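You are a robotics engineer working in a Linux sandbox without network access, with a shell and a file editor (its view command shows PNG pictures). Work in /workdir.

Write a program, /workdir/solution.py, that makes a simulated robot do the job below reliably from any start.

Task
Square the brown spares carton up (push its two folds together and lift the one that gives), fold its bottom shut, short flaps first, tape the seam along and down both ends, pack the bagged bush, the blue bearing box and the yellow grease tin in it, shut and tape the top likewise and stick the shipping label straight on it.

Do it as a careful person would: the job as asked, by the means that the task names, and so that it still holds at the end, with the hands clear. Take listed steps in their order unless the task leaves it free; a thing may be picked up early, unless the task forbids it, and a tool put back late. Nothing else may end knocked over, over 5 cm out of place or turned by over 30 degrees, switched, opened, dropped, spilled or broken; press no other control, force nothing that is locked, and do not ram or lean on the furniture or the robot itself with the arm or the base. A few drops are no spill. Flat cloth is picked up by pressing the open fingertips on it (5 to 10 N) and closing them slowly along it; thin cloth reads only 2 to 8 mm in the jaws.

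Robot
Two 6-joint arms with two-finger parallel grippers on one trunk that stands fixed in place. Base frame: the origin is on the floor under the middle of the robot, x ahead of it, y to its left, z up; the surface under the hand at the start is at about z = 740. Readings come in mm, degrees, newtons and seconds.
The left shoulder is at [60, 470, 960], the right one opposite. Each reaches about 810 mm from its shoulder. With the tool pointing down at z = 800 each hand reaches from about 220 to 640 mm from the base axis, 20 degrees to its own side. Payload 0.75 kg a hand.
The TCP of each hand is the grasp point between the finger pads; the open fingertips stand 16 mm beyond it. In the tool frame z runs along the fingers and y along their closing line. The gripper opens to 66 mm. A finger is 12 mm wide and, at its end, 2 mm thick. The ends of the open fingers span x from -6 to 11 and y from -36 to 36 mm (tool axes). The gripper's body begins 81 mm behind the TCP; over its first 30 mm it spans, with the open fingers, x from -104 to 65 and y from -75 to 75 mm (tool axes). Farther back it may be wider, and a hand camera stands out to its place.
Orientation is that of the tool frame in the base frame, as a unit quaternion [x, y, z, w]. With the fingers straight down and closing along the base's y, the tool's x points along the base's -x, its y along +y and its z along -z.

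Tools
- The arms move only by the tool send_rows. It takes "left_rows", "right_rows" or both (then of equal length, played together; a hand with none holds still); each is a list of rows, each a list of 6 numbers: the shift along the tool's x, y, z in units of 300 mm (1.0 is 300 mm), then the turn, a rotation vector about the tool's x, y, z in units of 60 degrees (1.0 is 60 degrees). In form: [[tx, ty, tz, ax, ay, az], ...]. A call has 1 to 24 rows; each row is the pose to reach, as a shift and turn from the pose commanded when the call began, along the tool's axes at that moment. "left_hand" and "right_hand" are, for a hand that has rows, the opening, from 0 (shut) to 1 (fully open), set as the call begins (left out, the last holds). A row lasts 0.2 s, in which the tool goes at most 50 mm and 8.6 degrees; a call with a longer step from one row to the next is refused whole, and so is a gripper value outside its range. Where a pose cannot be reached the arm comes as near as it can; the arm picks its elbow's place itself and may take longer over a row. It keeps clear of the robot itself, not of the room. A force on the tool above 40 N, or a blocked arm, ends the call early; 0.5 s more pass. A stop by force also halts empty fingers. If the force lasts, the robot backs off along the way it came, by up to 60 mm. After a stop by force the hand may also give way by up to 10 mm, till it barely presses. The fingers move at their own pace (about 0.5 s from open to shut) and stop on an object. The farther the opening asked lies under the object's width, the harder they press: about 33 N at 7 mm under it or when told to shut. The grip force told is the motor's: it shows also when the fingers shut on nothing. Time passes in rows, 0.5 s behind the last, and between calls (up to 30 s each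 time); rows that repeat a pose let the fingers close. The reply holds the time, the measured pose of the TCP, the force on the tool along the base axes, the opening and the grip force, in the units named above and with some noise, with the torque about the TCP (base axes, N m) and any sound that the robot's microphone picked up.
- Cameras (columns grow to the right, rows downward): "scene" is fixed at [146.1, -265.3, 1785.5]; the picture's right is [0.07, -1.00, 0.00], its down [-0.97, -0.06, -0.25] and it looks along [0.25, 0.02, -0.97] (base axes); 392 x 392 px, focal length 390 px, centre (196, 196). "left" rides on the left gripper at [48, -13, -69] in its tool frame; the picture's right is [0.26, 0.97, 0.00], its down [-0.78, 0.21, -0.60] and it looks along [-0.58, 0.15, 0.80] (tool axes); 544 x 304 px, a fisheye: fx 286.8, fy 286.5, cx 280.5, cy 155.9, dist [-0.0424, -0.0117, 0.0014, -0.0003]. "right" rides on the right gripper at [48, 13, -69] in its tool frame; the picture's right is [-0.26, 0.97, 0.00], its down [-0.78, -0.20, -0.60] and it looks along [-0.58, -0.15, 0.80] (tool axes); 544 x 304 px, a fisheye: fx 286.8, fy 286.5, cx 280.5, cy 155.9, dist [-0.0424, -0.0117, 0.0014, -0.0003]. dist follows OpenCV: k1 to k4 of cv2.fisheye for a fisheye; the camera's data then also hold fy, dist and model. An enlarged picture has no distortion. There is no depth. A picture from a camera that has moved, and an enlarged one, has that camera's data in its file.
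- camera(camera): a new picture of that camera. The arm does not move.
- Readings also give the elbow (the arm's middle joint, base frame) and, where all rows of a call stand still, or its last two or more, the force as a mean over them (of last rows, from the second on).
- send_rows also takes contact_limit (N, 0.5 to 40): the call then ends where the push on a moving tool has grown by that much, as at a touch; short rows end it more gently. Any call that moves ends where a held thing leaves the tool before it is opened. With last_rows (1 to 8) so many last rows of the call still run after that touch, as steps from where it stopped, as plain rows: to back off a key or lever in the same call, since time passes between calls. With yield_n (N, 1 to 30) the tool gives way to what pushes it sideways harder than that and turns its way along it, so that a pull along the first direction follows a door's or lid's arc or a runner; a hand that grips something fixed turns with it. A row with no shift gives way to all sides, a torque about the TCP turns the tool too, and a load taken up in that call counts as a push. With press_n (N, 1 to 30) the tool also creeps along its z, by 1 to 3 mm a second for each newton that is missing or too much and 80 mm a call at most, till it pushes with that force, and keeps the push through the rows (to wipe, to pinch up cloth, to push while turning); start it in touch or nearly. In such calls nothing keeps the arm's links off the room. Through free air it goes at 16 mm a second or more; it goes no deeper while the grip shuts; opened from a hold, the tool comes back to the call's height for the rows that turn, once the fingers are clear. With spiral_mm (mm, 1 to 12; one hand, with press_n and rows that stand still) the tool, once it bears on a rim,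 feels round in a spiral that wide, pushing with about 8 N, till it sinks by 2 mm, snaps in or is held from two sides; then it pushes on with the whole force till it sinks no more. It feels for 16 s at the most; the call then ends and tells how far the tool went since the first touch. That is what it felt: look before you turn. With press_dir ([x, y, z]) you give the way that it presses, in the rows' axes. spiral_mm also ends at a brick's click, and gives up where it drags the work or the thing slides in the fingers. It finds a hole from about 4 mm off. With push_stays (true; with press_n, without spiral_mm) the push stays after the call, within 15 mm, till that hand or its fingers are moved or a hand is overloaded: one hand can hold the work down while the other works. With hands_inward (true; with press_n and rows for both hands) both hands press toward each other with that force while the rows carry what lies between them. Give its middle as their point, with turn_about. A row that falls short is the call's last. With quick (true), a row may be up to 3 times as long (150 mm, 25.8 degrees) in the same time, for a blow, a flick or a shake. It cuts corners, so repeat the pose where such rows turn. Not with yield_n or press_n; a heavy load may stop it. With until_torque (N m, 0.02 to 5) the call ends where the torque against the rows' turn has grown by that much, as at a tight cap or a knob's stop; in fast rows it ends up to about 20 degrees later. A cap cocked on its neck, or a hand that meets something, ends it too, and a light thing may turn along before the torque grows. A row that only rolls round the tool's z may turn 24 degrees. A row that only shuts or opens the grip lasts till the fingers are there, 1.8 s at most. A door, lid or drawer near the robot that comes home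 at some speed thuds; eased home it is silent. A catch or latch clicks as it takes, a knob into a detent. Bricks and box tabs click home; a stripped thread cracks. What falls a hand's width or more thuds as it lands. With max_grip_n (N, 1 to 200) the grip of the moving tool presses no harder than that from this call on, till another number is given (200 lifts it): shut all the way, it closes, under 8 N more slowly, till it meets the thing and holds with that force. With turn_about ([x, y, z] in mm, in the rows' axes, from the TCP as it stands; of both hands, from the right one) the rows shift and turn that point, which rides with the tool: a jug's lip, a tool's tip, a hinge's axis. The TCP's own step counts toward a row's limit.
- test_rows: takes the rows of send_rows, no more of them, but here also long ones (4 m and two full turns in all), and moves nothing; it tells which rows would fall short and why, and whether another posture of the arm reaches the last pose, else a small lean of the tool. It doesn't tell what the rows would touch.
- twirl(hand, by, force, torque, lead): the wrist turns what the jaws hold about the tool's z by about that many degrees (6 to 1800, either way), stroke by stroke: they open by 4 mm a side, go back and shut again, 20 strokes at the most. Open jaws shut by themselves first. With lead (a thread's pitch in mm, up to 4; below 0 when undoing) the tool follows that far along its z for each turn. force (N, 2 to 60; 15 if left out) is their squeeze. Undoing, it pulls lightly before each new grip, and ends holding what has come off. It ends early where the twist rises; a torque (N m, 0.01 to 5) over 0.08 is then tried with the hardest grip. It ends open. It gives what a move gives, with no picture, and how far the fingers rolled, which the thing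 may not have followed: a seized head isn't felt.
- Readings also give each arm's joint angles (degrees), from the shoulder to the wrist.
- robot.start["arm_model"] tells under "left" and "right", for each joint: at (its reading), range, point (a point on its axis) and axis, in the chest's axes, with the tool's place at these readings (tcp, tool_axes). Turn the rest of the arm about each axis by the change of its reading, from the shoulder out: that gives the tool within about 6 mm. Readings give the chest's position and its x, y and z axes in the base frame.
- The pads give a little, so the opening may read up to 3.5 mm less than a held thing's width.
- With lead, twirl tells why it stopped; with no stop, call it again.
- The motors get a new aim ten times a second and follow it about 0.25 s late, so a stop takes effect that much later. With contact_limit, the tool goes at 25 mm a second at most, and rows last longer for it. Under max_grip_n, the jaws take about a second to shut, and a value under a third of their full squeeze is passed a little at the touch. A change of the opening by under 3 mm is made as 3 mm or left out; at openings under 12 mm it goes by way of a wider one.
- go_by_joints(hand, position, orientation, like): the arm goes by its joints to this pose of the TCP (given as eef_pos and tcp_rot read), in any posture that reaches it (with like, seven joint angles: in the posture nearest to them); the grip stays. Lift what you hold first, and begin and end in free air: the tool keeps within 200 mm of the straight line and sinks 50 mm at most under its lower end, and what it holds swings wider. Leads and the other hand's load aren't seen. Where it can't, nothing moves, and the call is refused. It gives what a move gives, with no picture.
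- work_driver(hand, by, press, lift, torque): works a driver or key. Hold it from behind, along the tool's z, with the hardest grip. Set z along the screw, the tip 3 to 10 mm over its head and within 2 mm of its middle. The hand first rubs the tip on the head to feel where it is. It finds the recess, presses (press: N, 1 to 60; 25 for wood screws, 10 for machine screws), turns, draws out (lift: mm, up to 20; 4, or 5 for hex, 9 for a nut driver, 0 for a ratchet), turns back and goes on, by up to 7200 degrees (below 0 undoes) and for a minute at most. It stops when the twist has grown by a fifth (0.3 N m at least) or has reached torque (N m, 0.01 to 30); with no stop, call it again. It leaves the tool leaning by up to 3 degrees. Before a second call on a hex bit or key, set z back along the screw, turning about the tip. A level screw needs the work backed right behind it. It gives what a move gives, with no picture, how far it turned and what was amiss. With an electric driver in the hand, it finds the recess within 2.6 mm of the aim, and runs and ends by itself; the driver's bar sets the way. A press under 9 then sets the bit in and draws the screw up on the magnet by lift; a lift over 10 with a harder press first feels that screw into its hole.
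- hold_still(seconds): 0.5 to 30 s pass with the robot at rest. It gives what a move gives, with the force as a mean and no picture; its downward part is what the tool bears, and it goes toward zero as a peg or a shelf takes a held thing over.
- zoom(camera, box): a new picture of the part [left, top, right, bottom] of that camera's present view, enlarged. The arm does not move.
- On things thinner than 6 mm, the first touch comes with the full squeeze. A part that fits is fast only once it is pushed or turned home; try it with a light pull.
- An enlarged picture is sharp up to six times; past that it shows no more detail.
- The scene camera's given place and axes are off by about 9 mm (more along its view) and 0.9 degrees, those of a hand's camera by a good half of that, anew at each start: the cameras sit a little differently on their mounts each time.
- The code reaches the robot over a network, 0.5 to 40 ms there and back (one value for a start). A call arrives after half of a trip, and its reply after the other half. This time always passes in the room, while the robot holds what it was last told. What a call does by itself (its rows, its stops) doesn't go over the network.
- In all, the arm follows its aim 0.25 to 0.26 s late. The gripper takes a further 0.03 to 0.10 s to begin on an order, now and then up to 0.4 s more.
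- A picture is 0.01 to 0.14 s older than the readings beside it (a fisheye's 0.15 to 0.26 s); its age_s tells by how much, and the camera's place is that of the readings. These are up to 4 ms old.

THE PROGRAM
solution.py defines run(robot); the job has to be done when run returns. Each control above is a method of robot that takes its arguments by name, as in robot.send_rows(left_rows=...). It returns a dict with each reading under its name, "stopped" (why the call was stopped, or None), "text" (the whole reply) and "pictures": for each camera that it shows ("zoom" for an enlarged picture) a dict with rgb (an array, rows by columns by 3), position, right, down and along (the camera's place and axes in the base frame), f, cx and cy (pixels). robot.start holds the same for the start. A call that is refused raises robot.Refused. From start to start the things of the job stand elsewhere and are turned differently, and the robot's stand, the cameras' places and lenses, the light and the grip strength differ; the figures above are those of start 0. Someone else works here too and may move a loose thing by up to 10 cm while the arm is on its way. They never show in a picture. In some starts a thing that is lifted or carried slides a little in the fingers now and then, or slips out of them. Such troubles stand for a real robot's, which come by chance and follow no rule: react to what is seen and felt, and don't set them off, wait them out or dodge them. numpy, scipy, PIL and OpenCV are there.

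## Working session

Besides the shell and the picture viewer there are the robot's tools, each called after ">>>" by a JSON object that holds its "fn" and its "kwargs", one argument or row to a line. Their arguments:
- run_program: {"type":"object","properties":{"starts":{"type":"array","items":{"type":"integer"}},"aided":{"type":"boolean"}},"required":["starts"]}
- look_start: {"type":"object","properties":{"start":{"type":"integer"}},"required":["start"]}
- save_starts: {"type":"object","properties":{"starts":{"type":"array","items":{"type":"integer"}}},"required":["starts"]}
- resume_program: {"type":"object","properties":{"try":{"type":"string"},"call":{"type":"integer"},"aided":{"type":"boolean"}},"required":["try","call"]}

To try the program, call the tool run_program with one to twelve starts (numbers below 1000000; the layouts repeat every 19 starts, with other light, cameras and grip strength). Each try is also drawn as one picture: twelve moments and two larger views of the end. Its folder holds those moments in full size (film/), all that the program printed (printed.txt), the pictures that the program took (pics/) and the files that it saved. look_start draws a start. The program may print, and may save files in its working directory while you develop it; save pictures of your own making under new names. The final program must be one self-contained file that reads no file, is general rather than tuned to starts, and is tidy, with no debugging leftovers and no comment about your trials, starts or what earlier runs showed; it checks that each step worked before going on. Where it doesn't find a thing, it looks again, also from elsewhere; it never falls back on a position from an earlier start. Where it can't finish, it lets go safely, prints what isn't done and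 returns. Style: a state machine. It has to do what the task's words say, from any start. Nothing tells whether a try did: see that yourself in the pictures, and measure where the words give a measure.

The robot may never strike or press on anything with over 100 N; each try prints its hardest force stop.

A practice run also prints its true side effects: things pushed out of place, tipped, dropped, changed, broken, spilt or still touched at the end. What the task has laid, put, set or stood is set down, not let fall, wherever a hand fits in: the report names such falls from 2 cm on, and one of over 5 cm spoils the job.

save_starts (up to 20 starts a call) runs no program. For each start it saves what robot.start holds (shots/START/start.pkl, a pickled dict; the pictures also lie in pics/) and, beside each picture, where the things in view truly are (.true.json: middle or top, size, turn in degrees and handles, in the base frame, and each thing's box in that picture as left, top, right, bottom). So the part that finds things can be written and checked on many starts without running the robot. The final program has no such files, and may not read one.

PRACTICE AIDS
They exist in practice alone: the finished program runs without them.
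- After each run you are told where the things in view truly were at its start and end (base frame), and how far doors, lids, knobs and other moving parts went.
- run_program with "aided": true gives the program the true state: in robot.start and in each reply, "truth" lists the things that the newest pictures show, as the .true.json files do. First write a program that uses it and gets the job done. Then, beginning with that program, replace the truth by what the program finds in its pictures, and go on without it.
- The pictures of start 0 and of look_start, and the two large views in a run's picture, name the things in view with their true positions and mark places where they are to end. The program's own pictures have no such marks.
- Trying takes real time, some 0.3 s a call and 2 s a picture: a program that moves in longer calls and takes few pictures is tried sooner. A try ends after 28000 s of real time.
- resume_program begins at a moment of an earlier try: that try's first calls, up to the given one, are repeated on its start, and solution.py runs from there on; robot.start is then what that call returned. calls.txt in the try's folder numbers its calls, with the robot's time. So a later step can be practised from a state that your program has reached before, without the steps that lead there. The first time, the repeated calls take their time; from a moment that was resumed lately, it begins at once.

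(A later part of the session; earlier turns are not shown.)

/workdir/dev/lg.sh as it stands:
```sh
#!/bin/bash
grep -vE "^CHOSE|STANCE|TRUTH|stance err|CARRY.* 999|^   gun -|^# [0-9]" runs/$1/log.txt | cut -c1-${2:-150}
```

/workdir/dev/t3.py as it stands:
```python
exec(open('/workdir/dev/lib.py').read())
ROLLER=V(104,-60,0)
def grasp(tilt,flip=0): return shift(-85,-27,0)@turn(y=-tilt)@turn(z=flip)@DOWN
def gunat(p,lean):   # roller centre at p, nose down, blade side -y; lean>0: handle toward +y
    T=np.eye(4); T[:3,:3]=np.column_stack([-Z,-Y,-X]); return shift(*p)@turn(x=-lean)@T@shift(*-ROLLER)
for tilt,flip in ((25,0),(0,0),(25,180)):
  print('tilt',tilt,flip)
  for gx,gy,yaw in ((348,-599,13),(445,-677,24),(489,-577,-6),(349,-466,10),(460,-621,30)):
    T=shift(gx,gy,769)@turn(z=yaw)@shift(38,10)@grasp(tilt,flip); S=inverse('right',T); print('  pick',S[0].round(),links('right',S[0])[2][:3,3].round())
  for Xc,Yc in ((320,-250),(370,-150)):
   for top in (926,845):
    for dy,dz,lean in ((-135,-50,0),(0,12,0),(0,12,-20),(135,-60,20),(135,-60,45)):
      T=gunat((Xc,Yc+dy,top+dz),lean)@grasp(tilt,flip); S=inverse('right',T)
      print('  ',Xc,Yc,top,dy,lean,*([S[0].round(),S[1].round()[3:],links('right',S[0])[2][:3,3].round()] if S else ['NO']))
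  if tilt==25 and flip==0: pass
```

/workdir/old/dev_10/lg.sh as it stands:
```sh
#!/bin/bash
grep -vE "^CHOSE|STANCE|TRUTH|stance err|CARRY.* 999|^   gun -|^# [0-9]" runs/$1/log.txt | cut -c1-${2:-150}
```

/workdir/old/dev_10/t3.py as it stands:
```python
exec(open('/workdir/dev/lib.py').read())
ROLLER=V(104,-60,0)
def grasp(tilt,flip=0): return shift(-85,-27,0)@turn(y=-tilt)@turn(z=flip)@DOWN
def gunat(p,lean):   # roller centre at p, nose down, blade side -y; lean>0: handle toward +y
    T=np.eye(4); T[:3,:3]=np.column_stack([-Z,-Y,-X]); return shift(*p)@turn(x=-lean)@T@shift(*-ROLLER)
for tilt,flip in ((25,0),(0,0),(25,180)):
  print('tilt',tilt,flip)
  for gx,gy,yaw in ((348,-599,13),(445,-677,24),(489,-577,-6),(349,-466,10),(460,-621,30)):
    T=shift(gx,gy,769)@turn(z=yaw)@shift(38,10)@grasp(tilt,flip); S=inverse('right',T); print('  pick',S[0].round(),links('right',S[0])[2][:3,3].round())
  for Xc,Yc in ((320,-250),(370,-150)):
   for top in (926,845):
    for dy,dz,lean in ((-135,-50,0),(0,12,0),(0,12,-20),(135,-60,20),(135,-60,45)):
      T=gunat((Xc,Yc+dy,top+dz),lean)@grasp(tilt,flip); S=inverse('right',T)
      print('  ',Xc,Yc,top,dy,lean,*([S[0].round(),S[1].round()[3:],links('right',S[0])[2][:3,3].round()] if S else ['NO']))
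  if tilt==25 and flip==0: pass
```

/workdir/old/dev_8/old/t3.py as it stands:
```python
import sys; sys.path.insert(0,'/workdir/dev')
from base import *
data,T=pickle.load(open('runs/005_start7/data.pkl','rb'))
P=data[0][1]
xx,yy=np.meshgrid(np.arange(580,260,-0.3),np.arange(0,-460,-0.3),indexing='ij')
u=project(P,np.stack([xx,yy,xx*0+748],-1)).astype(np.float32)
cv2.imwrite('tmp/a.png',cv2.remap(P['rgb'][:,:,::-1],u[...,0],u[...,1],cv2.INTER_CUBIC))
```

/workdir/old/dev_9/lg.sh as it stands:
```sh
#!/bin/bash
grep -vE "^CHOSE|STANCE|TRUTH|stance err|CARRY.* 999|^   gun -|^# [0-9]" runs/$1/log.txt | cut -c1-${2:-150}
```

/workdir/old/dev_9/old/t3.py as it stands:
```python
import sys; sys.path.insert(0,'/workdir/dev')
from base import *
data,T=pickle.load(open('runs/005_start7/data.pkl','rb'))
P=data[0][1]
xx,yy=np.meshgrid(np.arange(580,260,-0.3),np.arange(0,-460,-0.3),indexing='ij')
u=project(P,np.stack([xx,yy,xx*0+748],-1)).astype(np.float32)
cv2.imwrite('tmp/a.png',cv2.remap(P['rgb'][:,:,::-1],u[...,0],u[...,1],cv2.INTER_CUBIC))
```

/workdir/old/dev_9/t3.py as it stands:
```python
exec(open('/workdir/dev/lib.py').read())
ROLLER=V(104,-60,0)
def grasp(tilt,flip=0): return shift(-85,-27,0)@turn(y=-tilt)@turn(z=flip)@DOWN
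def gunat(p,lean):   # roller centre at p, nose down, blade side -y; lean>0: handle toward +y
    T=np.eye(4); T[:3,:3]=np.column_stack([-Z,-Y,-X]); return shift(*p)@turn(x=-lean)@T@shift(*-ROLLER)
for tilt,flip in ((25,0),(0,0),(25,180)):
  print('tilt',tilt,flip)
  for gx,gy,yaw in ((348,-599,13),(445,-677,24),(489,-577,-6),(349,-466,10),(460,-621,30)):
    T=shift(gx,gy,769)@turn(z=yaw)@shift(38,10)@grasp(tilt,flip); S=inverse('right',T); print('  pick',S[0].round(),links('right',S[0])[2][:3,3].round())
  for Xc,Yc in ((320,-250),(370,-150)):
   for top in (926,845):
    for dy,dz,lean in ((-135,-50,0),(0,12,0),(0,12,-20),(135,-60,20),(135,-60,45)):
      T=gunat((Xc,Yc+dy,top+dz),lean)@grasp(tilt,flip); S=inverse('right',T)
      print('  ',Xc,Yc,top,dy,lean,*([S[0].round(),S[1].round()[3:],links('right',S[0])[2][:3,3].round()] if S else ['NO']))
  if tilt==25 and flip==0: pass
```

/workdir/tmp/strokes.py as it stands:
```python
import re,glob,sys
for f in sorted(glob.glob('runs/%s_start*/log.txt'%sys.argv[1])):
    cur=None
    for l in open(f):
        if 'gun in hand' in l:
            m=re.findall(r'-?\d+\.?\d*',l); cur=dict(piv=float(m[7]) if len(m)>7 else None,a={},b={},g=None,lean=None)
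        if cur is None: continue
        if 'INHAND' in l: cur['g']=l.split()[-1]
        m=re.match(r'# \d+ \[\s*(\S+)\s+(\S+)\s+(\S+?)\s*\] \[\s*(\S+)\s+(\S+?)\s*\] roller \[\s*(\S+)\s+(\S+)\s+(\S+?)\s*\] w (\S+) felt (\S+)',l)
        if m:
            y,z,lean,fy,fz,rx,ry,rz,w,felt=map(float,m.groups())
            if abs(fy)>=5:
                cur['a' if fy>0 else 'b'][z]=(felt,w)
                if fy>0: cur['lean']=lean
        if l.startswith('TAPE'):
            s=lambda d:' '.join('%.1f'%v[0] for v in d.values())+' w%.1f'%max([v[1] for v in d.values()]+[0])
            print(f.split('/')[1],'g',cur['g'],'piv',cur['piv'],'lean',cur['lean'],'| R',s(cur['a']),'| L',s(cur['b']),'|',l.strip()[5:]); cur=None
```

>>> {"fn": "run_program", "kwargs": {
  "starts": [38,41,42,44,47,50,52,55,34],
  "aided": true
}}

```text
start 38: the program ran to its end; ended at 1175 s after 671 calls; force stops 0; side effects: none; picture: runs/098_start38/film.png
truly, at the start (base frame, mm): brown spares carton middle [386.0, -213.0, 742.0], turned -79.0 degrees; bagged bush middle [295.0, 28.0, 760.0], turned -78.0 degrees; brown spares carton inside top [343.0, -222.0, 828.0], turned -79.0 degrees; blue bearing box middle [350.0, 136.0, 751.0], turned -157.0 degrees; yellow grease tin middle [474.0, 160.0, 755.0], turned 13.0 degrees; shipping label middle [515.0, 11.0, 815.0], turned -75.0 degrees; label feeder middle [540.0, 18.0, 777.0], turned -75.0 degrees; brown spares carton left bottom flap middle [291.0, -196.0, 749.0], turned to 0.0 degrees (shut 90.0, open 0.0); brown spares carton left wall middle [380.0, -179.0, 749.0], turned to 2.0 degrees (shut 90.0, open 0.0); brown spares carton front bottom flap middle [294.0, -231.0, 742.0], turned to 0.0 degrees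 (shut 90.0, open 0.0); brown spares carton back bottom flap middle [326.0, -398.0, 752.0], turned to 0.0 degrees (shut 90.0, open 0.0); brown spares carton back wall middle [418.0, -380.0, 752.0], turned to 178.0 degrees (shut 90.0, open 0.0); brown spares carton left top flap middle [468.0, -162.0, 749.0], turned to 0.0 degrees (shut 90.0, open 0.0); brown spares carton front top flap middle [479.0, -196.0, 742.0], turned to 0.0 degrees (shut 90.0, open 0.0); brown spares carton back top flap middle [511.0, -363.0, 752.0], turned to 0.0 degrees (shut 90.0, open 0.0)
truly, at the end (base frame, mm): brown spares carton middle [436.0, -150.0, 792.0], turned -60.0 degrees; shipping label middle [334.0, -222.0, 846.0], turned -146.0 degrees; red tape gun middle [442.0, -606.0, 769.0], turned 9.0 degrees
truly, parts that move: brown spares carton left bottom flap turns from 90 (shut) to 0 (open) degrees: 0 at the start, 0 to 172 on the way, 89.7 at the end; brown spares carton left wall turns from 90 (shut) to 0 (open) degrees: 2 at the start, 2 to 135.1 on the way, 88.1 at the end; brown spares carton front bottom flap turns from 90 (shut) to 0 (open) degrees: 0 at the start, 0 to 90.3 on the way, 90 at the end; brown spares carton back bottom flap turns from 90 (shut) to 0 (open) degrees: 0 at the start, 0 to 90.3 on the way, 90 at the end; brown spares carton back wall turns from 90 (shut) to 0 (open) degrees: 178 at the start, 45 to 178 on the way, 91.9 at the end; brown spares carton left top flap turns from 90 (shut) to 0 (open) degrees: 0 at the start, 0 to 172 on the way, 90.1 at the end; brown spares carton front top flap turns from 90 (shut) to 0 (open) degrees: 0 at the start, 0 to 90.3 on the way, 90.2 at the end; brown spares carton back top flap turns from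 90 (shut) to 0 (open) degrees: 0 at the start, 0 to 90.3 on the way, 89.8 at the end
check_tape: the tape does not cover the seam and both ends
Done.

start 41: the program ran to its end; ended at 1158 s after 674 calls; force stops 0; side effects: none; picture: runs/098_start41/film.png
truly, at the start (base frame, mm): brown spares carton middle [420.0, -95.0, 742.0], turned -90.0 degrees; bagged bush middle [327.0, 292.0, 760.0], turned -130.0 degrees; brown spares carton inside top [375.0, -95.0, 828.0], turned -90.0 degrees; blue bearing box middle [441.0, 125.0, 751.0], turned -31.0 degrees; yellow grease tin middle [447.0, 219.0, 755.0], turned 13.0 degrees; shipping label middle [550.0, 130.0, 815.0], turned -90.0 degrees; brown spares carton left bottom flap middle [330.0, -60.0, 749.0], turned to 0.0 degrees (shut 90.0, open 0.0); label feeder middle [576.0, 130.0, 777.0], turned -90.0 degrees; brown spares carton front bottom flap middle [326.0, -95.0, 742.0], turned to 0.0 degrees (shut 90.0, open 0.0); brown spares carton left wall middle [420.0, -60.0, 749.0], turned to 2.0 degrees (shut 90.0, open 0.0); brown spares carton back bottom flap middle [326.0, -265.0, 752.0], turned to 0.0 degrees (shut 90.0, open 0.0); brown spares carton back wall middle [420.0, -265.0, 752.0], turned to 178.0 degrees (shut 90.0, open 0.0); brown spares carton left top flap middle [510.0, -60.0, 749.0], turned to 0.0 degrees (shut 90.0, open 0.0); brown spares carton front top flap middle [514.0, -95.0, 742.0], turned to 0.0 degrees (shut 90.0, open 0.0); brown spares carton back top flap middle [514.0, -265.0, 752.0], turned to 0.0 degrees (shut 90.0, open 0.0)
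truly, at the end (base frame, mm): brown spares carton middle [460.0, -146.0, 792.0], turned -62.0 degrees; shipping label middle [350.0, -210.0, 845.0], turned -149.0 degrees
truly, parts that move: brown spares carton left bottom flap turns from 90 (shut) to 0 (open) degrees: 0 at the start, 0 to 172 on the way, 89.7 at the end; brown spares carton front bottom flap turns from 90 (shut) to 0 (open) degrees: 0 at the start, 0 to 90.3 on the way, 90 at the end; brown spares carton left wall turns from 90 (shut) to 0 (open) degrees: 2 at the start, 2 to 135.1 on the way, 88.3 at the end; brown spares carton back bottom flap turns from 90 (shut) to 0 (open) degrees: 0 at the start, 0 to 90.3 on the way, 90 at the end; brown spares carton back wall turns from 90 (shut) to 0 (open) degrees: 178 at the start, 45 to 178 on the way, 91.7 at the end; brown spares carton left top flap turns from 90 (shut) to 0 (open) degrees: 0 at the start, 0 to 172 on the way, 90.7 at the end; brown spares carton front top flap turns from 90 (shut) to 0 (open) degrees: 0 at the start, -0.2 to 90.3 on the way, 90.3 at the end; brown spares carton back top flap turns from 90 (shut) to 0 (open) degrees: 0 at the start, 0 to 90.3 on the way, 89.9 at the end
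square: the carton springs back from square
tape: the tape gun has slid in the jaws
pack: the jaws missed the bagged bush
Done.

start 42: the program ran to its end; ended at 1058 s after 612 calls; force stops 0; side effects: none; picture: runs/098_start42/film.png
truly, at the start (base frame, mm): brown spares carton middle [344.0, -136.0, 742.0], turned -80.0 degrees; bagged bush middle [350.0, 161.0, 760.0], turned -141.0 degrees; brown spares carton inside top [300.0, -144.0, 828.0], turned -80.0 degrees; blue bearing box middle [393.0, 317.0, 751.0], turned -76.0 degrees; yellow grease tin middle [508.0, 260.0, 755.0], turned -148.0 degrees; shipping label middle [480.0, 119.0, 815.0], turned -104.0 degrees; brown spares carton left wall middle [338.0, -101.0, 749.0], turned to 2.0 degrees (shut 90.0, open 0.0); brown spares carton left top flap middle [427.0, -86.0, 749.0], turned to 0.0 degrees (shut 90.0, open 0.0); brown spares carton left bottom flap middle [250.0, -117.0, 749.0], turned to 0.0 degrees (shut 90.0, open 0.0); brown spares carton front top flap middle [437.0, -120.0, 742.0], turned to 0.0 degrees (shut 90.0, open 0.0); brown spares carton front bottom flap middle [252.0, -152.0, 742.0], turned to 0.0 degrees (shut 90.0, open 0.0); brown spares carton back wall middle [373.0, -304.0, 752.0], turned to 178.0 degrees (shut 90.0, open 0.0); brown spares carton back top flap middle [465.0, -288.0, 752.0], turned to 0.0 degrees (shut 90.0, open 0.0); brown spares carton back bottom flap middle [281.0, -319.0, 752.0], turned to 0.0 degrees (shut 90.0, open 0.0); label feeder middle [505.0, 113.0, 777.0], turned -104.0 degrees
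truly, at the end (base frame, mm): brown spares carton middle [464.0, -134.0, 792.0], turned -58.0 degrees; shipping label middle [353.0, -203.0, 845.0], turned -154.0 degrees; divider stand middle [433.0, 740.0, 753.0], turned -90.0 degrees
truly, parts that move: brown spares carton left wall turns from 90 (shut) to 0 (open) degrees: 2 at the start, 2 to 135 on the way, 87.9 at the end; brown spares carton left top flap turns from 90 (shut) to 0 (open) degrees: 0 at the start, 0 to 172 on the way, 90.4 at the end; brown spares carton left bottom flap turns from 90 (shut) to 0 (open) degrees: 0 at the start, 0 to 172 on the way, 89.7 at the end; brown spares carton front top flap turns from 90 (shut) to 0 (open) degrees: 0 at the start, 0 to 90.3 on the way, 90.3 at the end; brown spares carton front bottom flap turns from 90 (shut) to 0 (open) degrees: 0 at the start, -1.4 to 90.3 on the way, 90 at the end; brown spares carton back wall turns from 90 (shut) to 0 (open) degrees: 178 at the start, 45 to 178 on the way, 92.1 at the end; brown spares carton back top flap turns from 90 (shut) to 0 (open) degrees: 0 at the start, -0.1 to 90.3 on the way, 89.8 at the end; brown spares carton back bottom flap turns from 90 (shut) to 0 (open) degrees: 0 at the start, -1.5 to 90.3 on the way, 90 at the end
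check_label: the label is askew
Done.

start 44: the program ran to its end; ended at 1057 s after 624 calls; force stops 0; side effects: none; picture: runs/098_start44/film.png
truly, at the start (base frame, mm): brown spares carton middle [370.0, -195.0, 742.0], turned -90.0 degrees; bagged bush middle [402.0, 0.0, 760.0], turned -69.0 degrees; brown spares carton inside top [325.0, -195.0, 828.0], turned -90.0 degrees; blue bearing box middle [260.0, 67.0, 751.0], turned -171.0 degrees; yellow grease tin middle [333.0, 157.0, 755.0], turned 83.0 degrees; shipping label middle [500.0, 30.0, 815.0], turned -90.0 degrees; brown spares carton back top flap middle [464.0, -365.0, 752.0], turned to 0.0 degrees (shut 90.0, open 0.0); brown spares carton back wall middle [370.0, -365.0, 752.0], turned to 178.0 degrees (shut 90.0, open 0.0); brown spares carton back bottom flap middle [276.0, -365.0, 752.0], turned to 0.0 degrees (shut 90.0, open 0.0); brown spares carton front top flap middle [464.0, -195.0, 742.0], turned to 0.0 degrees (shut 90.0, open 0.0); brown spares carton left top flap middle [460.0, -160.0, 749.0], turned to 0.0 degrees (shut 90.0, open 0.0); brown spares carton left wall middle [370.0, -160.0, 749.0], turned to 2.0 degrees (shut 90.0, open 0.0); label feeder middle [526.0, 30.0, 777.0], turned -90.0 degrees; brown spares carton left bottom flap middle [280.0, -160.0, 749.0], turned to 0.0 degrees (shut 90.0, open 0.0); red tape gun middle [399.0, -616.0, 769.0], turned 10.0 degrees; brown spares carton front bottom flap middle [276.0, -195.0, 742.0], turned to 0.0 degrees (shut 90.0, open 0.0)
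truly, at the end (base frame, mm): brown spares carton middle [437.0, -138.0, 792.0], turned -65.0 degrees; shipping label middle [324.0, -199.0, 845.0], turned -152.0 degrees; red tape gun middle [402.0, -616.0, 769.0], turned 9.0 degrees
truly, parts that move: brown spares carton back top flap turns from 90 (shut) to 0 (open) degrees: 0 at the start, 0 to 90.3 on the way, 89.8 at the end; brown spares carton back wall turns from 90 (shut) to 0 (open) degrees: 178 at the start, 45 to 178 on the way, 92.3 at the end; brown spares carton back bottom flap turns from 90 (shut) to 0 (open) degrees: 0 at the start, -1.5 to 90.3 on the way, 90 at the end; brown spares carton front top flap turns from 90 (shut) to 0 (open) degrees: 0 at the start, -0.5 to 90.3 on the way, 90.2 at the end; brown spares carton left top flap turns from 90 (shut) to 0 (open) degrees: 0 at the start, 0 to 172 on the way, 90 at the end; brown spares carton left wall turns from 90 (shut) to 0 (open) degrees: 2 at the start, 2 to 135.1 on the way, 87.7 at the end; brown spares carton left bottom flap turns from 90 (shut) to 0 (open) degrees: 0 at the start, 0 to 172 on the way, 89.7 at the end; brown spares carton front bottom flap turns from 90 (shut) to 0 (open) degrees: 0 at the start, -0.6 to 90.3 on the way, 90 at the end
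tape: the tape gun has slid in the jaws
Done.

start 47: the program ran to its end; ended at 971 s after 569 calls; force stops 0; side effects: none; picture: runs/098_start47/film.png
truly, at the start (base frame, mm): brown spares carton middle [329.0, -169.0, 742.0], turned -85.0 degrees; bagged bush middle [343.0, 62.0, 760.0], turned -67.0 degrees; brown spares carton inside top [284.0, -173.0, 828.0], turned -85.0 degrees; blue bearing box middle [235.0, 46.0, 751.0], turned -34.0 degrees; yellow grease tin middle [375.0, 186.0, 755.0], turned -47.0 degrees; shipping label middle [499.0, 37.0, 815.0], turned -77.0 degrees; brown spares carton back wall middle [344.0, -338.0, 752.0], turned to 178.0 degrees (shut 90.0, open 0.0); brown spares carton back top flap middle [437.0, -330.0, 752.0], turned to 0.0 degrees (shut 90.0, open 0.0); brown spares carton front top flap middle [422.0, -160.0, 742.0], turned to 0.0 degrees (shut 90.0, open 0.0); brown spares carton left wall middle [326.0, -134.0, 749.0], turned to 2.0 degrees (shut 90.0, open 0.0); brown spares carton left top flap middle [415.0, -126.0, 749.0], turned to 0.0 degrees (shut 90.0, open 0.0); brown spares carton back bottom flap middle [251.0, -347.0, 752.0], turned to 0.0 degrees (shut 90.0, open 0.0); brown spares carton front bottom flap middle [235.0, -177.0, 742.0], turned to 0.0 degrees (shut 90.0, open 0.0); brown spares carton left bottom flap middle [236.0, -142.0, 749.0], turned to 0.0 degrees (shut 90.0, open 0.0); label feeder middle [525.0, 43.0, 777.0], turned -77.0 degrees; carton leaflet middle [691.0, -328.0, 873.0], turned -96.0 degrees
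truly, at the end (base frame, mm): brown spares carton middle [427.0, -140.0, 792.0], turned -61.0 degrees; shipping label middle [322.0, -209.0, 845.0], turned -150.0 degrees; red tape gun middle [357.0, -599.0, 769.0], turned 13.0 degrees
truly, parts that move: brown spares carton back wall turns from 90 (shut) to 0 (open) degrees: 178 at the start, 45 to 178 on the way, 92.3 at the end; brown spares carton back top flap turns from 90 (shut) to 0 (open) degrees: 0 at the start, 0 to 90.3 on the way, 89.8 at the end; brown spares carton front top flap turns from 90 (shut) to 0 (open) degrees: 0 at the start, -0.1 to 90.3 on the way, 90.2 at the end; brown spares carton left wall turns from 90 (shut) to 0 (open) degrees: 2 at the start, 2 to 135 on the way, 87.7 at the end; brown spares carton left top flap turns from 90 (shut) to 0 (open) degrees: 0 at the start, 0 to 172 on the way, 90.3 at the end; brown spares carton back bottom flap turns from 90 (shut) to 0 (open) degrees: 0 at the start, -0.2 to 90.3 on the way, 90 at the end; brown spares carton front bottom flap turns from 90 (shut) to 0 (open) degrees: 0 at the start, -0.1 to 90.3 on the way, 90 at the end; brown spares carton left bottom flap turns from 90 (shut) to 0 (open) degrees: 0 at the start, 0 to 172 on the way, 89.7 at the end
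Done.

start 50: the program ran to its end; ended at 905 s after 524 calls; force stops 0; side effects: none; picture: runs/098_start50/film.png
truly, at the start (base frame, mm): brown spares carton middle [278.0, -240.0, 742.0], turned -89.0 degrees; bagged bush middle [275.0, 37.0, 760.0], turned -65.0 degrees; brown spares carton inside top [233.0, -241.0, 828.0], turned -89.0 degrees; blue bearing box middle [240.0, 118.0, 751.0], turned -20.0 degrees; yellow grease tin middle [332.0, 224.0, 755.0], turned 155.0 degrees; shipping label middle [378.0, 24.0, 815.0], turned -74.0 degrees; brown spares carton left top flap middle [367.0, -202.0, 749.0], turned to 0.0 degrees (shut 90.0, open 0.0); brown spares carton left wall middle [277.0, -205.0, 749.0], turned to 2.0 degrees (shut 90.0, open 0.0); brown spares carton front top flap middle [372.0, -237.0, 742.0], turned to 0.0 degrees (shut 90.0, open 0.0); label feeder middle [403.0, 31.0, 777.0], turned -74.0 degrees; brown spares carton left bottom flap middle [187.0, -207.0, 749.0], turned to 0.0 degrees (shut 90.0, open 0.0); brown spares carton back top flap middle [376.0, -407.0, 752.0], turned to 0.0 degrees (shut 90.0, open 0.0); brown spares carton back wall middle [282.0, -410.0, 752.0], turned to 178.0 degrees (shut 90.0, open 0.0); brown spares carton front bottom flap middle [184.0, -242.0, 742.0], turned to 0.0 degrees (shut 90.0, open 0.0); brown spares carton back bottom flap middle [188.0, -412.0, 752.0], turned to 0.0 degrees (shut 90.0, open 0.0); carton leaflet middle [620.0, -392.0, 873.0], turned -91.0 degrees
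truly, at the end (base frame, mm): brown spares carton middle [409.0, -179.0, 792.0], turned -70.0 degrees; bagged bush middle [283.0, -189.0, 767.0], turned -140.0 degrees; brown spares carton inside top [327.0, -209.0, 748.0], turned -70.0 degrees; blue bearing box middle [298.0, 122.0, 751.0], turned 16.0 degrees; yellow grease tin middle [332.0, 224.0, 755.0], turned 155.0 degrees; shipping label middle [378.0, 24.0, 815.0], turned -74.0 degrees; red tape gun middle [404.0, -695.0, 769.0], turned 8.0 degrees
truly, parts that move: brown spares carton left top flap turns from 90 (shut) to 0 (open) degrees: 0 at the start, 0 to 1.4 on the way, 1.4 at the end; brown spares carton left wall turns from 90 (shut) to 0 (open) degrees: 2 at the start, 2 to 135.1 on the way, 87.8 at the end; brown spares carton front top flap turns from 90 (shut) to 0 (open) degrees: 0 at the start, -14.3 to 6.9 on the way, 1.2 at the end; brown spares carton left bottom flap turns from 90 (shut) to 0 (open) degrees: 0 at the start, 0 to 172 on the way, 89.8 at the end; brown spares carton back top flap turns from 90 (shut) to 0 (open) degrees: 0 at the start, -1.1 to 15.4 on the way, 2.3 at the end; brown spares carton back wall turns from 90 (shut) to 0 (open) degrees: 178 at the start, 45 to 178 on the way, 92.2 at the end; brown spares carton front bottom flap turns from 90 (shut) to 0 (open) degrees: 0 at the start, 0 to 90.3 on the way, 90 at the end; brown spares carton back bottom flap turns from 90 (shut) to 0 (open) degrees: 0 at the start, 0 to 90.3 on the way, 90.1 at the end
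fold_longs: a long flap does not go down
pack: stopped in row 6 (left hand): the held thing left the tool; the commanded pose is now the measured one
pack: the right hand finds no way to move the blue bearing box
pack: the right hand finds no way to move the blue bearing box
pack: the right hand finds no way to move the blue bearing box
pack: the right hand finds no way to move the blue bearing box
pack: the right hand finds no way to move the blue bearing box
pack: the right hand finds no way to move the blue bearing box
Not done: pack the blue bearing box; pack the yellow grease tin; shut and tape its top; stick the label on

start 52: the program ran to its end; ended at 1029 s after 586 calls; force stops 0; side effects: none; picture: runs/098_start52/film.png
truly, at the start (base frame, mm): brown spares carton middle [402.0, -238.0, 742.0], turned -99.0 degrees; bagged bush middle [594.0, -177.0, 760.0], turned 57.0 degrees; brown spares carton inside top [358.0, -231.0, 828.0], turned -99.0 degrees; blue bearing box middle [340.0, -7.0, 751.0], turned 168.0 degrees; yellow grease tin middle [467.0, 214.0, 755.0], turned 127.0 degrees; shipping label middle [540.0, 14.0, 815.0], turned -103.0 degrees; brown spares carton back bottom flap middle [283.0, -392.0, 752.0], turned to 0.0 degrees (shut 90.0, open 0.0); brown spares carton back wall middle [376.0, -406.0, 752.0], turned to 178.0 degrees (shut 90.0, open 0.0); brown spares carton front bottom flap middle [309.0, -224.0, 742.0], turned to 0.0 degrees (shut 90.0, open 0.0); brown spares carton left bottom flap middle [318.0, -190.0, 749.0], turned to 0.0 degrees (shut 90.0, open 0.0); brown spares carton left wall middle [407.0, -203.0, 749.0], turned to 2.0 degrees (shut 90.0, open 0.0); label feeder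 middle [565.0, 9.0, 777.0], turned -103.0 degrees; brown spares carton back top flap middle [469.0, -420.0, 752.0], turned to 0.0 degrees (shut 90.0, open 0.0); brown spares carton front top flap middle [495.0, -252.0, 742.0], turned to 0.0 degrees (shut 90.0, open 0.0); brown spares carton left top flap middle [496.0, -217.0, 749.0], turned to 0.0 degrees (shut 90.0, open 0.0); red tape gun middle [464.0, -631.0, 769.0], turned 19.0 degrees
truly, at the end (base frame, mm): brown spares carton middle [459.0, -136.0, 792.0], turned -62.0 degrees; shipping label middle [349.0, -200.0, 845.0], turned -149.0 degrees; red tape gun middle [467.0, -629.0, 769.0], turned 19.0 degrees
truly, parts that move: brown spares carton back bottom flap turns from 90 (shut) to 0 (open) degrees: 0 at the start, -0.1 to 90.3 on the way, 90 at the end; brown spares carton back wall turns from 90 (shut) to 0 (open) degrees: 178 at the start, 45 to 178 on the way, 92.2 at the end; brown spares carton front bottom flap turns from 90 (shut) to 0 (open) degrees: 0 at the start, 0 to 90.3 on the way, 90 at the end; brown spares carton left bottom flap turns from 90 (shut) to 0 (open) degrees: 0 at the start, 0 to 171 on the way, 89.7 at the end; brown spares carton left wall turns from 90 (shut) to 0 (open) degrees: 2 at the start, 2 to 135.1 on the way, 87.8 at the end; brown spares carton back top flap turns from 90 (shut) to 0 (open) degrees: 0 at the start, -0.1 to 90.3 on the way, 89.8 at the end; brown spares carton front top flap turns from 90 (shut) to 0 (open) degrees: 0 at the start, 0 to 90.3 on the way, 90.3 at the end; brown spares carton left top flap turns from 90 (shut) to 0 (open) degrees: 0 at the start, 0 to 171.3 on the way, 91.5 at the end
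Done.

start 55: the program ran to its end; ended at 831 s after 476 calls; force stops 0; side effects: none; picture: runs/098_start55/film.png
truly, at the start (base frame, mm): brown spares carton middle [406.0, -205.0, 742.0], turned -81.0 degrees; bagged bush middle [307.0, -25.0, 760.0], turned 156.0 degrees; brown spares carton inside top [361.0, -212.0, 828.0], turned -81.0 degrees; blue bearing box middle [303.0, 199.0, 751.0], turned -69.0 degrees; yellow grease tin middle [389.0, 65.0, 755.0], turned 44.0 degrees; shipping label middle [559.0, -54.0, 815.0], turned -93.0 degrees; brown spares carton front bottom flap middle [313.0, -219.0, 742.0], turned to 0.0 degrees (shut 90.0, open 0.0); brown spares carton back bottom flap middle [339.0, -387.0, 752.0], turned to 0.0 degrees (shut 90.0, open 0.0); brown spares carton left bottom flap middle [311.0, -184.0, 749.0], turned to 0.0 degrees (shut 90.0, open 0.0); brown spares carton back wall middle [432.0, -373.0, 752.0], turned to 178.0 degrees (shut 90.0, open 0.0); brown spares carton left wall middle [400.0, -170.0, 749.0], turned to 2.0 degrees (shut 90.0, open 0.0); label feeder middle [585.0, -56.0, 777.0], turned -93.0 degrees; brown spares carton left top flap middle [489.0, -156.0, 749.0], turned to 0.0 degrees (shut 90.0, open 0.0); brown spares carton front top flap middle [498.0, -190.0, 742.0], turned to 0.0 degrees (shut 90.0, open 0.0); brown spares carton back top flap middle [524.0, -358.0, 752.0], turned to 0.0 degrees (shut 90.0, open 0.0); red tape gun middle [435.0, -604.0, 769.0], turned 3.0 degrees
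truly, at the end (base frame, mm): brown spares carton middle [425.0, -140.0, 793.0], turned -62.0 degrees; blue bearing box middle [375.0, -171.0, 756.0], turned -108.0 degrees; yellow grease tin middle [327.0, -213.0, 760.0], turned -87.0 degrees; shipping label middle [559.0, -54.0, 815.0], turned -93.0 degrees; red tape gun middle [438.0, -603.0, 769.0], turned 3.0 degrees
truly, parts that move: brown spares carton front bottom flap turns from 90 (shut) to 0 (open) degrees: 0 at the start, -1.4 to 90.3 on the way, 90 at the end; brown spares carton back bottom flap turns from 90 (shut) to 0 (open) degrees: 0 at the start, -1.5 to 90.3 on the way, 90 at the end; brown spares carton left bottom flap turns from 90 (shut) to 0 (open) degrees: 0 at the start, 0 to 172 on the way, 89.7 at the end; brown spares carton back wall turns from 90 (shut) to 0 (open) degrees: 178 at the start, 45 to 178 on the way, 92.2 at the end; brown spares carton left wall turns from 90 (shut) to 0 (open) degrees: 2 at the start, 2 to 135.1 on the way, 87.8 at the end; brown spares carton left top flap turns from 90 (shut) to 0 (open) degrees: 0 at the start, 0 to 126.4 on the way, 76.3 at the end; brown spares carton front top flap turns from 90 (shut) to 0 (open) degrees: 0 at the start, -1.2 to 1.2 on the way, -0.5 at the end; brown spares carton back top flap turns from 90 (shut) to 0 (open) degrees: 0 at the start, 0 to 2.3 on the way, 0.3 at the end
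crease_shorts: the short flap was not pinched to its wall
crease_shorts: the short flap was not pinched to its wall
crease_shorts: the short flap was not pinched to its wall
crease_shorts: the short flap was not pinched to its wall
crease_shorts: the short flap was not pinched to its wall
Not done: shut and tape its top; stick the label on

start 34: the program ran to its end; ended at 2245 s after 1187 calls; force stops 0; side effects: none; picture: runs/098_start34/film.png
truly, at the start (base frame, mm): brown spares carton middle [320.0, -45.0, 742.0], turned -90.0 degrees; bagged bush middle [311.0, 337.0, 760.0], turned 94.0 degrees; brown spares carton inside top [275.0, -45.0, 828.0], turned -90.0 degrees; blue bearing box middle [373.0, 262.0, 751.0], turned -104.0 degrees; yellow grease tin middle [337.0, 143.0, 755.0], turned -172.0 degrees; shipping label middle [450.0, 180.0, 815.0], turned -90.0 degrees; brown spares carton left wall middle [320.0, -10.0, 749.0], turned to 2.0 degrees (shut 90.0, open 0.0); brown spares carton left top flap middle [410.0, -10.0, 749.0], turned to 0.0 degrees (shut 90.0, open 0.0); label feeder middle [476.0, 180.0, 777.0], turned -90.0 degrees; brown spares carton front top flap middle [414.0, -45.0, 742.0], turned to 0.0 degrees (shut 90.0, open 0.0); brown spares carton left bottom flap middle [230.0, -10.0, 749.0], turned to 0.0 degrees (shut 90.0, open 0.0); brown spares carton front bottom flap middle [226.0, -45.0, 742.0], turned to 0.0 degrees (shut 90.0, open 0.0); brown spares carton back wall middle [320.0, -215.0, 752.0], turned to 178.0 degrees (shut 90.0, open 0.0); brown spares carton back top flap middle [414.0, -215.0, 752.0], turned to 0.0 degrees (shut 90.0, open 0.0); brown spares carton back bottom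 flap middle [226.0, -215.0, 752.0], turned to 0.0 degrees (shut 90.0, open 0.0); carton leaflet middle [709.0, -150.0, 873.0], turned -90.0 degrees
truly, at the end (base frame, mm): brown spares carton middle [430.0, -141.0, 792.0], turned -62.0 degrees; bagged bush middle [321.0, -180.0, 765.0], turned -158.0 degrees; brown spares carton inside top [353.0, -181.0, 748.0], turned -62.0 degrees; blue bearing box middle [375.0, -171.0, 756.0], turned 161.0 degrees; yellow grease tin middle [340.0, -224.0, 761.0], turned -5.0 degrees; shipping label middle [450.0, 180.0, 815.0], turned -90.0 degrees; label feeder middle [476.0, 180.0, 777.0], turned -90.0 degrees
truly, parts that move: brown spares carton left wall turns from 90 (shut) to 0 (open) degrees: 2 at the start, 2 to 135 on the way, 88.6 at the end; brown spares carton left top flap turns from 90 (shut) to 0 (open) degrees: 0 at the start, 0 to 172 on the way, 88.9 at the end; brown spares carton front top flap turns from 90 (shut) to 0 (open) degrees: 0 at the start, -0.3 to 90.4 on the way, 53.5 at the end; brown spares carton left bottom flap turns from 90 (shut) to 0 (open) degrees: 0 at the start, 0 to 172 on the way, 89.7 at the end; brown spares carton front bottom flap turns from 90 (shut) to 0 (open) degrees: 0 at the start, 0 to 90.4 on the way, 90 at the end; brown spares carton back wall turns from 90 (shut) to 0 (open) degrees: 178 at the start, 45 to 178 on the way, 91.4 at the end; brown spares carton back top flap turns from 90 (shut) to 0 (open) degrees: 0 at the start, -3.2 to 90.4 on the way, 53.4 at the end; brown spares carton back bottom flap turns from 90 (shut) to 0 (open) degrees: 0 at the start, 0 to 90.4 on the way, 90 at the end
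check_tape: the tape does not cover the seam and both ends
check_tape: the tape does not cover the seam and both ends
check_tape: the tape does not cover the seam and both ends
check_tape: the tape does not cover the seam and both ends
check_tape: the tape does not cover the seam and both ends
check_tape: the tape does not cover the seam and both ends
check_tape: the tape does not cover the seam and both ends
Not done: shut and tape its top; stick the label on
```

```bash
cd /workdir; python3 tmp/strokes.py 098 | cut -c5-200; grep -H "LABEL\|hangs" runs/098_start*/log.txt | sed 's/runs.098_start//; s/.log.txt//' | cut -c1-110
```

```text
start34 g 21.7 piv 5.0 lean -50.0 | R 5.0 4.7 4.0 4.4 w23.0 | L 3.7 3.5 3.4 2.5 w23.2 | [0. 0. 0.]
start34 g 22.1 piv 5.3 lean -50.0 | R 4.9 4.3 4.6 4.4 w23.2 | L 6.1 4.7 4.0 4.7 w23.8 | [ 0.  54.5 72.7]
start34 g 22.3 piv 4.0 lean -50.0 | R 4.2 6.1 5.5 5.4 w23.2 | L 4.3 5.3 5.4 5.0 w23.2 | [100. 100. 100.]
start34 g 22.0 piv 2.3 lean -50.0 | R 4.9 5.3 5.3 4.5 w23.2 | L 5.1 4.6 4.5 4.5 w23.5 | [ 0.   0.  18.2]
start34 g 21.8 piv 4.2 lean -50.0 | R 5.2 5.4 5.4 4.4 w23.0 | L 4.0 4.0 4.5 4.1 w24.0 | [ 0.  54.5 63.6]
start34 g 21.9 piv 4.7 lean -50.0 | R 5.5 5.2 5.0 4.3 w23.0 | L 6.1 5.3 3.7 5.1 w23.5 | [ 0.  54.5 63.6]
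start34 g 22.0 piv 2.3 lean -50.0 | R 5.1 5.6 5.4 5.9 w22.4 | L 4.0 4.1 4.2 4.0 w23.8 | [  0.   54.5 100. ]
start34 g 22.0 piv 7.9 lean -50.0 | R 5.3 5.4 4.8 4.2 w22.7 | L 4.8 3.7 3.6 4.1 w23.8 | [  0. 100. 100.]
start38 g 33.4 piv -2.3 lean -50.0 | R 5.0 5.4 5.1 5.2 w21.8 | L 5.5 5.7 4.9 4.6 w22.1 | [100. 100. 100.]
start38 g 32.9 piv 5.4 lean -50.0 | R 5.3 7.5 7.7 8.2 w22.1 | L 5.5 5.6 5.4 5.3 w22.6 | [1.7 0.  0. ]
start38 g 32.7 piv -0.3 lean -50.0 | R 5.4 6.0 6.8 7.2 w21.9 | L 5.3 4.3 3.6 3.9 w22.9 | [100. 100. 100.]
start41 g 32.7 piv 2.6 lean -50.0 | R 5.4 5.7 5.3 5.5 w21.8 | L 6.2 5.5 5.2 5.3 w22.3 | [100. 100. 100.]
start41 g 33.3 piv -1.7 lean -50.0 | R 5.7 7.6 6.3 6.8 w21.8 | L 5.3 5.0 5.0 4.8 w22.5 | [100. 100. 100.]
start42 g 32.6 piv 1.0 lean -50.0 | R 5.3 6.6 6.3 5.7 w22.2 | L 5.6 5.2 4.9 4.2 w23.0 | [100. 100. 100.]
start42 g 32.2 piv 4.1 lean -50.0 | R 6.1 7.0 7.4 6.3 w22.2 | L 5.0 5.5 6.2 4.1 w23.8 | [100.   90.9 100. ]
start44 g 33.1 piv -1.9 lean -50.0 | R 5.4 6.5 6.7 5.9 w22.0 | L 5.2 5.0 5.5 4.8 w22.0 | [100. 100. 100.]
start44 g 33.3 piv 0.9 lean -50.0 | R 5.2 6.8 7.0 6.5 w21.8 | L 6.1 5.2 5.4 5.5 w22.4 | [100. 100. 100.]
start47 g 32.6 piv -0.9 lean -50.0 | R 4.9 5.8 6.0 5.4 w21.8 | L 5.5 5.3 5.0 5.1 w22.0 | [100. 100. 100.]
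start47 g 33.4 piv -0.7 lean -50.0 | R 4.9 7.0 6.9 6.8 w22.0 | L 5.5 5.5 5.6 5.4 w22.9 | [100. 100. 100.]
start50 g 21.4 piv 10.8 lean -50.0 | R 4.9 4.0 4.5 3.9 w23.8 | L 5.3 5.2 5.5 5.0 w25.0 | [100. 100. 100.]
start52 g 30.9 piv 0.6 lean -50.0 | R 5.2 5.1 5.8 6.1 w21.8 | L 6.5 6.1 6.0 5.1 w22.1 | [100. 100. 100.]
start52 g 31.2 piv 2.5 lean -50.0 | R 6.3 6.2 7.2 7.6 w21.8 | L 5.6 4.9 5.2 5.3 w22.4 | [100.   90.9 100. ]
start55 g 20.8 piv 1.8 lean -50.0 | R 5.4 5.0 5.2 4.6 w22.8 | L 4.6 4.4 4.2 4.3 w23.5 | [100. 100. 100.]
38:   LABEL true [ 1.6 -5.7  0. ] -1 0 [814.0, 816.0]
38:   LABEL true [ 1.5 -5.1  0. ] -1 0 [814.0, 816.0]
38:LABEL plan 165 1 -24 37 -41
38:   LABEL true [4.9 2.6 5.6] 3 39 [898.0, 965.0]
38:   hangs [11.6  4.9  0.  -0.   0.   4.2]
38:LABEL [-39.4  -7.6   0.    0.    0.   93.6]
38:   LABEL true [-36.4 -11.2  -3. ] 3 0 [845.0, 847.0]
41:   LABEL true [-2.5 -1.8  0. ] 0 0 [814.0, 816.0]
41:   LABEL true [-3.5 -0.3  0. ] -1 0 [814.0, 816.0]
41:LABEL plan 82 1 -36 25 -41
41:   LABEL true [0.3 7.3 3.3] 1 39 [899.0, 966.0]
41:   hangs [ 9.   8.8  0.   0.  -0.   1.5]
41:LABEL [-42.1  -2.1   0.    0.    0.   92.7]
41:   LABEL true [-42.7  -3.1  -4. ] 3 0 [845.0, 846.0]
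42:   LABEL true [0.4 3.  0. ] 1 0 [814.0, 816.0]
42:   LABEL true [0.4 1.2 0. ] 1 0 [814.0, 816.0]
42:LABEL plan 71 1 -36 25 -41
42:   LABEL true [-5.3  1.1  2.6] 1 39 [902.0, 969.0]
42:   hangs [ 2.5 -5.6 -0.   0.  -0.   7.3]
42:LABEL [-45.    3.7   0.    0.    0.   83.9]
42:   LABEL true [-40.7   0.6  -4. ] -5 0 [845.0, 846.0]
42:LABEL [-45.    4.    0.    0.    0.   84.3]
42:   LABEL true [-40.7   0.8  -4. ] -5 0 [845.0, 846.0]
44:   LABEL true [ 1.  -1.9  0. ] 0 0 [814.0, 816.0]
44:   LABEL true [ 1.5 -1.4  0. ] 0 0 [814.0, 816.0]
44:LABEL plan 114 1 -12 37 -41
44:   LABEL true [-0.6 -1.  -1.4] 3 39 [897.0, 964.0]
44:   hangs [-2.2 -1.4  0.   0.  -0.   4.1]
44:LABEL [-44.2  -2.2   0.    0.    0.   93.3]
44:   LABEL true [-39.8  -4.4  -4. ] 3 0 [845.0, 846.0]
47:   LABEL true [-4.5 -1.3  0. ] -1 0 [814.0, 816.0]
47:   LABEL true [-4.  -3.8  0. ] -1 0 [814.0, 816.0]
47:LABEL plan 97 1 0 37 -41
47:   LABEL true [-2.2 -5.5  2.5] 0 39 [901.0, 967.0]
47:   hangs [ 1.5  2.2 -0.   0.  -0.   1.6]
47:LABEL [-40.8  -4.5   0.    0.    0.   91.1]
47:   LABEL true [-41.8  -6.4  -4. ] 1 0 [845.0, 846.0]
52:   LABEL true [ 1.4 -1.2  0. ] 0 0 [814.0, 816.0]
52:   LABEL true [ 1.4 -1.1  0. ] 0 0 [814.0, 816.0]
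52:LABEL plan 97 1 -36 25 -41
52:   LABEL true [0.4 1.7 0.8] 2 39 [898.0, 965.0]
52:   hangs [ 3.5 -0.1  0.  -0.  -0.   1.9]
52:LABEL [-42.5  -1.2   0.    0.    0.   93.8]
52:   LABEL true [-39.1  -5.4  -4. ] 3 0 [845.0, 846.0]
```

```bash
cd /workdir; dev/lg.sh 098_start55 170 | tail -24;  dev/lg.sh 098_start50 150 | tail -22; sed -n 378,391p dev/p7_act.py
```

```text
#412 turned r p [ 420 -312  835] e [-2.7 -2.7 -2.6] F [  3 -13  -1] w 51.0 q [ -1  42 100  54  88  16]
== crease_shorts #415 t 720
#421 down r p [ 311 -101  841] e [-3.3 -1.1 -1.6] F [0 1 4] w 65.8 q [57 28 94 -3 60 25]
#425 pinch r p [310 -85 830] e [ 7.  -5.5  0.7] F [-2 -5  3] w 38.5 q [58 30 92 -4 60 27]
TROUBLE crease_shorts the short flap was not pinched to its wall | expect:117 < crease_short_flap:1536 < crease_shorts:2372
== crease_shorts #429 t 745
#433 down r p [313 -96 839] e [-2.3 -0.6 -4.1] F [1 2 3] w 65.5 q [57 28 93 -3 60 25]
#437 pinch r p [308 -79 830] e [ 4.  -4.4  0. ] F [-2 -5  1] w 39.0 q [59 31 90 -4 60 28]
TROUBLE crease_shorts the short flap was not pinched to its wall | expect:117 < crease_short_flap:1536 < crease_shorts:2372
== crease_shorts #440 t 763
#444 down r p [309 -92 840] e [-3.3 -0.1 -2.2] F [0 2 3] w 65.8 q [58 29 93 -3 61 25]
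#448 pinch r p [309 -77 831] e [ 7.5 -6.   1. ] F [-1 -5  4] w 37.5 q [59 31 90 -4 60 28]
TROUBLE crease_shorts the short flap was not pinched to its wall | expect:117 < crease_short_flap:1536 < crease_shorts:2372
== crease_shorts #451 t 785
ASTRAY [ 5.1 13.2  0.   0.   0.  -0.6] 0
#458 squeeze l p [294 -48 822] e [ 1.3 -1.1  1.7] F [-6 13  0] w 0.0 q [ 60  38 111 -19 -38  57]
#458 squeeze r p [ 418 -300  818] e [ 0.1 -3.6 -0.8] F [  8 -13  -2] w 50.5 q [  0  38 109  61  76  -2]
#459 turned l p [296 -61 842] e [2.9 0.9 1.7] F [-8 16  0] w 0.0 q [ 60  36 109 -20 -34  59]
#459 turned r p [ 417 -313  838] e [-4.  -2.5 -1.7] F [  4 -13  -1] w 51.2 q [ -1  36 108  58  79   1]
== crease_shorts #462 t 801
#468 down r p [ 311 -100  840] e [-2.7 -1.  -2.6] F [0 1 3] w 66.0 q [57 28 94 -3 60 24]
#472 pinch r p [306 -82 830] e [ 2.7 -3.3  0.8] F [-1 -4  2] w 38.0 q [59 31 91 -4 60 27]
TROUBLE crease_shorts the short flap was not pinched to its wall | expect:117 < crease_short_flap:1536 < crease_shorts:2372
END t 830 calls 476 ['shut and tape its top', 'stick the label on'] {'crease_shorts': 5}
   ITEM yellow [334. 219.] err [ 2.3 -5. ] 0 z [740.0, 770.0] tilt 0
CARRY right blue bearing box 118 [ 85.  53.  50. -33.  67.  80.] [ 57.   3.  99. -33.  73.  90.]
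CARRY right blue bearing box 118 [ 85.  53.  50. -33.  67.  80.] [ 57.   3.  99. -33.  73.  90.]
   ITEM blue b [299. 124.] err [0.7 2.1] 0 z [740.0, 762.0] tilt 0
TROUBLE pack the right hand finds no way to move the blue bearing box | expect:117 < close_in:2204 < carry:2218 < pack:2491
== check_packed #502 t 859
== pack #502 t 859
   ITEM blue b [300. 117.] err [ 2.3 -4.6] -1 z [740.0, 762.0] tilt 0
   ITEM yellow [334. 219.] err [ 2.3 -5. ] 0 z [740.0, 770.0] tilt 0
CARRY right blue bearing box 118 [ 85.  53.  51. -33.  67.  80.] [ 57.   3.  99. -33.  73.  90.]
CARRY right blue bearing box 118 [ 85.  53.  51. -33.  67.  80.] [ 57.   3.  99. -33.  73.  90.]
   ITEM blue b [298. 124.] err [0.3 2. ] -1 z [740.0, 762.0] tilt 0
TROUBLE pack the right hand finds no way to move the blue bearing box | expect:117 < close_in:2204 < carry:2218 < pack:2491
== check_packed #513 t 882
== pack #513 t 882
   ITEM blue b [300. 117.] err [ 2.5 -4.9] -1 z [740.0, 762.0] tilt 0
   ITEM yellow [334. 219.] err [ 2.3 -5.1] 0 z [740.0, 770.0] tilt 0
CARRY right blue bearing box 118 [ 85.  53.  51. -33.  67.  80.] [ 57.   3.  99. -33.  73.  90.]
CARRY right blue bearing box 118 [ 85.  53.  51. -33.  67.  80.] [ 57.   3.  99. -33.  73.  90.]
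   ITEM blue b [299. 124.] err [0.5 2.1] -1 z [740.0, 762.0] tilt 0
TROUBLE pack the right hand finds no way to move the blue bearing box | expect:117 < close_in:2204 < carry:2218 < pack:2491
END t 905 calls 524 ['pack the blue bearing box', 'pack the yellow grease tin', 'shut and tape its top', 'stick the label on'] {'fold_longs': 1, 'pack
    rig.move({hand: ways[hand][2] for hand in HANDS}, step=12, push=push(10, 3))
    rig.move({hand: ways[hand][3:7] for hand in HANDS}, step=13, push=push(90, 4.5))
    show(rig, 'shorts')  # DEV
    rig.move({hand: ways[hand][7:] for hand in HANDS}, step=30, push=push(0, 0))


def crease_short_flap(rig, stance, top, side, blocks):
    """Pinch a short flap against its wall with the right hand, so that it springs back only to level."""
    def pose(inner, opening, flip):
        return stance @ tips_at(V(0, inner[1] + side * (opening / 2 + 1), inner[2]), -Z, flip * Y)

    def make(flip):
        points = [short_flap(side, top, fold, 54)[0] for fold in (35, 50, 70, 90)]
        way = [pose(point, 66, flip) for point in [points[0] + 35 * Z] + points[1:]]
```

```bash
cd /workdir; ls runs/098_start34/ | grep -E "^(seam|wall).*png" | sort -t m -k2 -n | tr '\n' ' '; grep -E "INHAND|^TAPE" runs/098_start34/log.txt | cut -c1-110; cat tmp/t3.py | cut -c1-200 | head -30
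```

```text
wall1081.png wall1084.png wall1180.png wall1183.png wall283.png wall286.png wall381.png wall384.png wall482.png wall485.png wall757.png wall760.png wall856.png wall859.png wall953.png wall956.png seam280.png seam378.png seam479.png seam754.png seam853.png seam950.png seam1078.png seam1177.png    INHAND mid [2.5 4.3 1.9] handle [2.6 3.2 1. ] roller~ [2.3 5.9 3.4] w 21.9 21.7
TAPE [0. 0. 0.]
   INHAND mid [2.6 3.4 1.7] handle [2.8 1.8 0.9] roller~ [2.4 5.7 3. ] w 21.9 22.1
TAPE [ 0.  54.5 72.7]
   INHAND mid [3.6 5.4 1.1] handle [ 3.9  4.2 -0.1] roller~ [3.2 7.1 2.8] w 21.9 22.3
TAPE [100. 100. 100.]
   INHAND mid [ 2.8  3.8 -0.2] handle [ 2.   2.6 -0.4] roller~ [4.  5.7 0.1] w 21.9 22.0
TAPE [ 0.   0.  18.2]
   INHAND mid [2.  2.3 0.7] handle [ 2.2  2.4 -0.7] roller~ [1.8 2.3 2.8] w 21.9 21.8
TAPE [ 0.  54.5 63.6]
   INHAND mid [2.6 3.8 0. ] handle [ 2.7  2.5 -0.2] roller~ [2.5 5.7 0.4] w 21.9 21.9
TAPE [ 0.  54.5 63.6]
   INHAND mid [ 3.7  5.5 -0.6] handle [ 4.1  3.9 -0.6] roller~ [ 3.1  7.8 -0.7] w 21.9 22.0
TAPE [  0.   54.5 100. ]
   INHAND mid [2.  4.2 0.4] handle [2.4 2.5 0.5] roller~ [1.3 6.7 0.2] w 21.9 22.0
TAPE [  0. 100. 100.]
import re,glob,numpy as np
num=lambda s:[float(x) for x in re.findall(r'-?\d+\.?\d*',s)]
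rows=[]
for f in sorted(glob.glob('runs/07[4-9]_*/log.txt')+glob.glob('runs/09[14]_start*/log.txt')):
    cur=None; se=None; k=0
    for l in open(f):
        if 'stance err' in l and cur is None: se=num(l)
        if 'gun in hand' in l: cur=dict(piv=num(l)[7],R=[],L=[],T=[],se=se,ih=None); k+=1
        if cur is None: continue
        if 'INHAND' in l: cur['ih']=num(l)
        m=re.match(r'# \d+ \[\s*(\S+)\s+(\S+)\s+(\S+?)\s*\] \[\s*(\S+)\s+(\S+?)\s*\] roller \[\s*(\S+)\s+(\S+)\s+(\S+?)\s*\] w (\S+) felt (\S+)',l)
        if m:
            y,z,lean,fy,fz,rx,ry,rz,w,felt=map(float,m.groups())
            if fy>=5 and felt>2 and z<-10: cur['R'].append((rx,felt,z))
            if fy<=-5 and felt>1: cur['L'].append((rx,felt,z,-fy,lean))
            if fz<0: cur['T'].append((rx,rz))
        if l.startswith('TAPE'):
            t=num(l); c=cur; cur=None
            if not c['ih'] or not c['R']: continue
            off=-c['ih'][8]+c['se'][0]
            last=lambda a:np.array(list({e[2]:e for e in a}.values()))
            s='%-13s %d piv %5.1f ih %5.1f se %4.1f | R x %5.1f f %.1f %3d'%(f.split('/')[1],k,c['piv'],-c['ih'][8],c['se'][0],off+last(c['R'])[:,0].mean(),last(c['R'])[:,1].min(),t[2])
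            if c['T']: s+=' | T %5.1f %3d'%(off+np.mean([e[0] for e in c['T'][1:]] or [0]),t[0])
            if c['L']: a=last(c['L']); s+=' | L x %5.1f f %.1f/%.1f p %.1f l%d %3d'%(off+a[:,0].mean(),a[:,1].min(),a[:,1].mean(),a[:,3].mean(),a[0,4],t[1])
            rows.append((off+last(c['R'])[:,0].mean(),s))
for _,s in sorted(rows): print(s)
```

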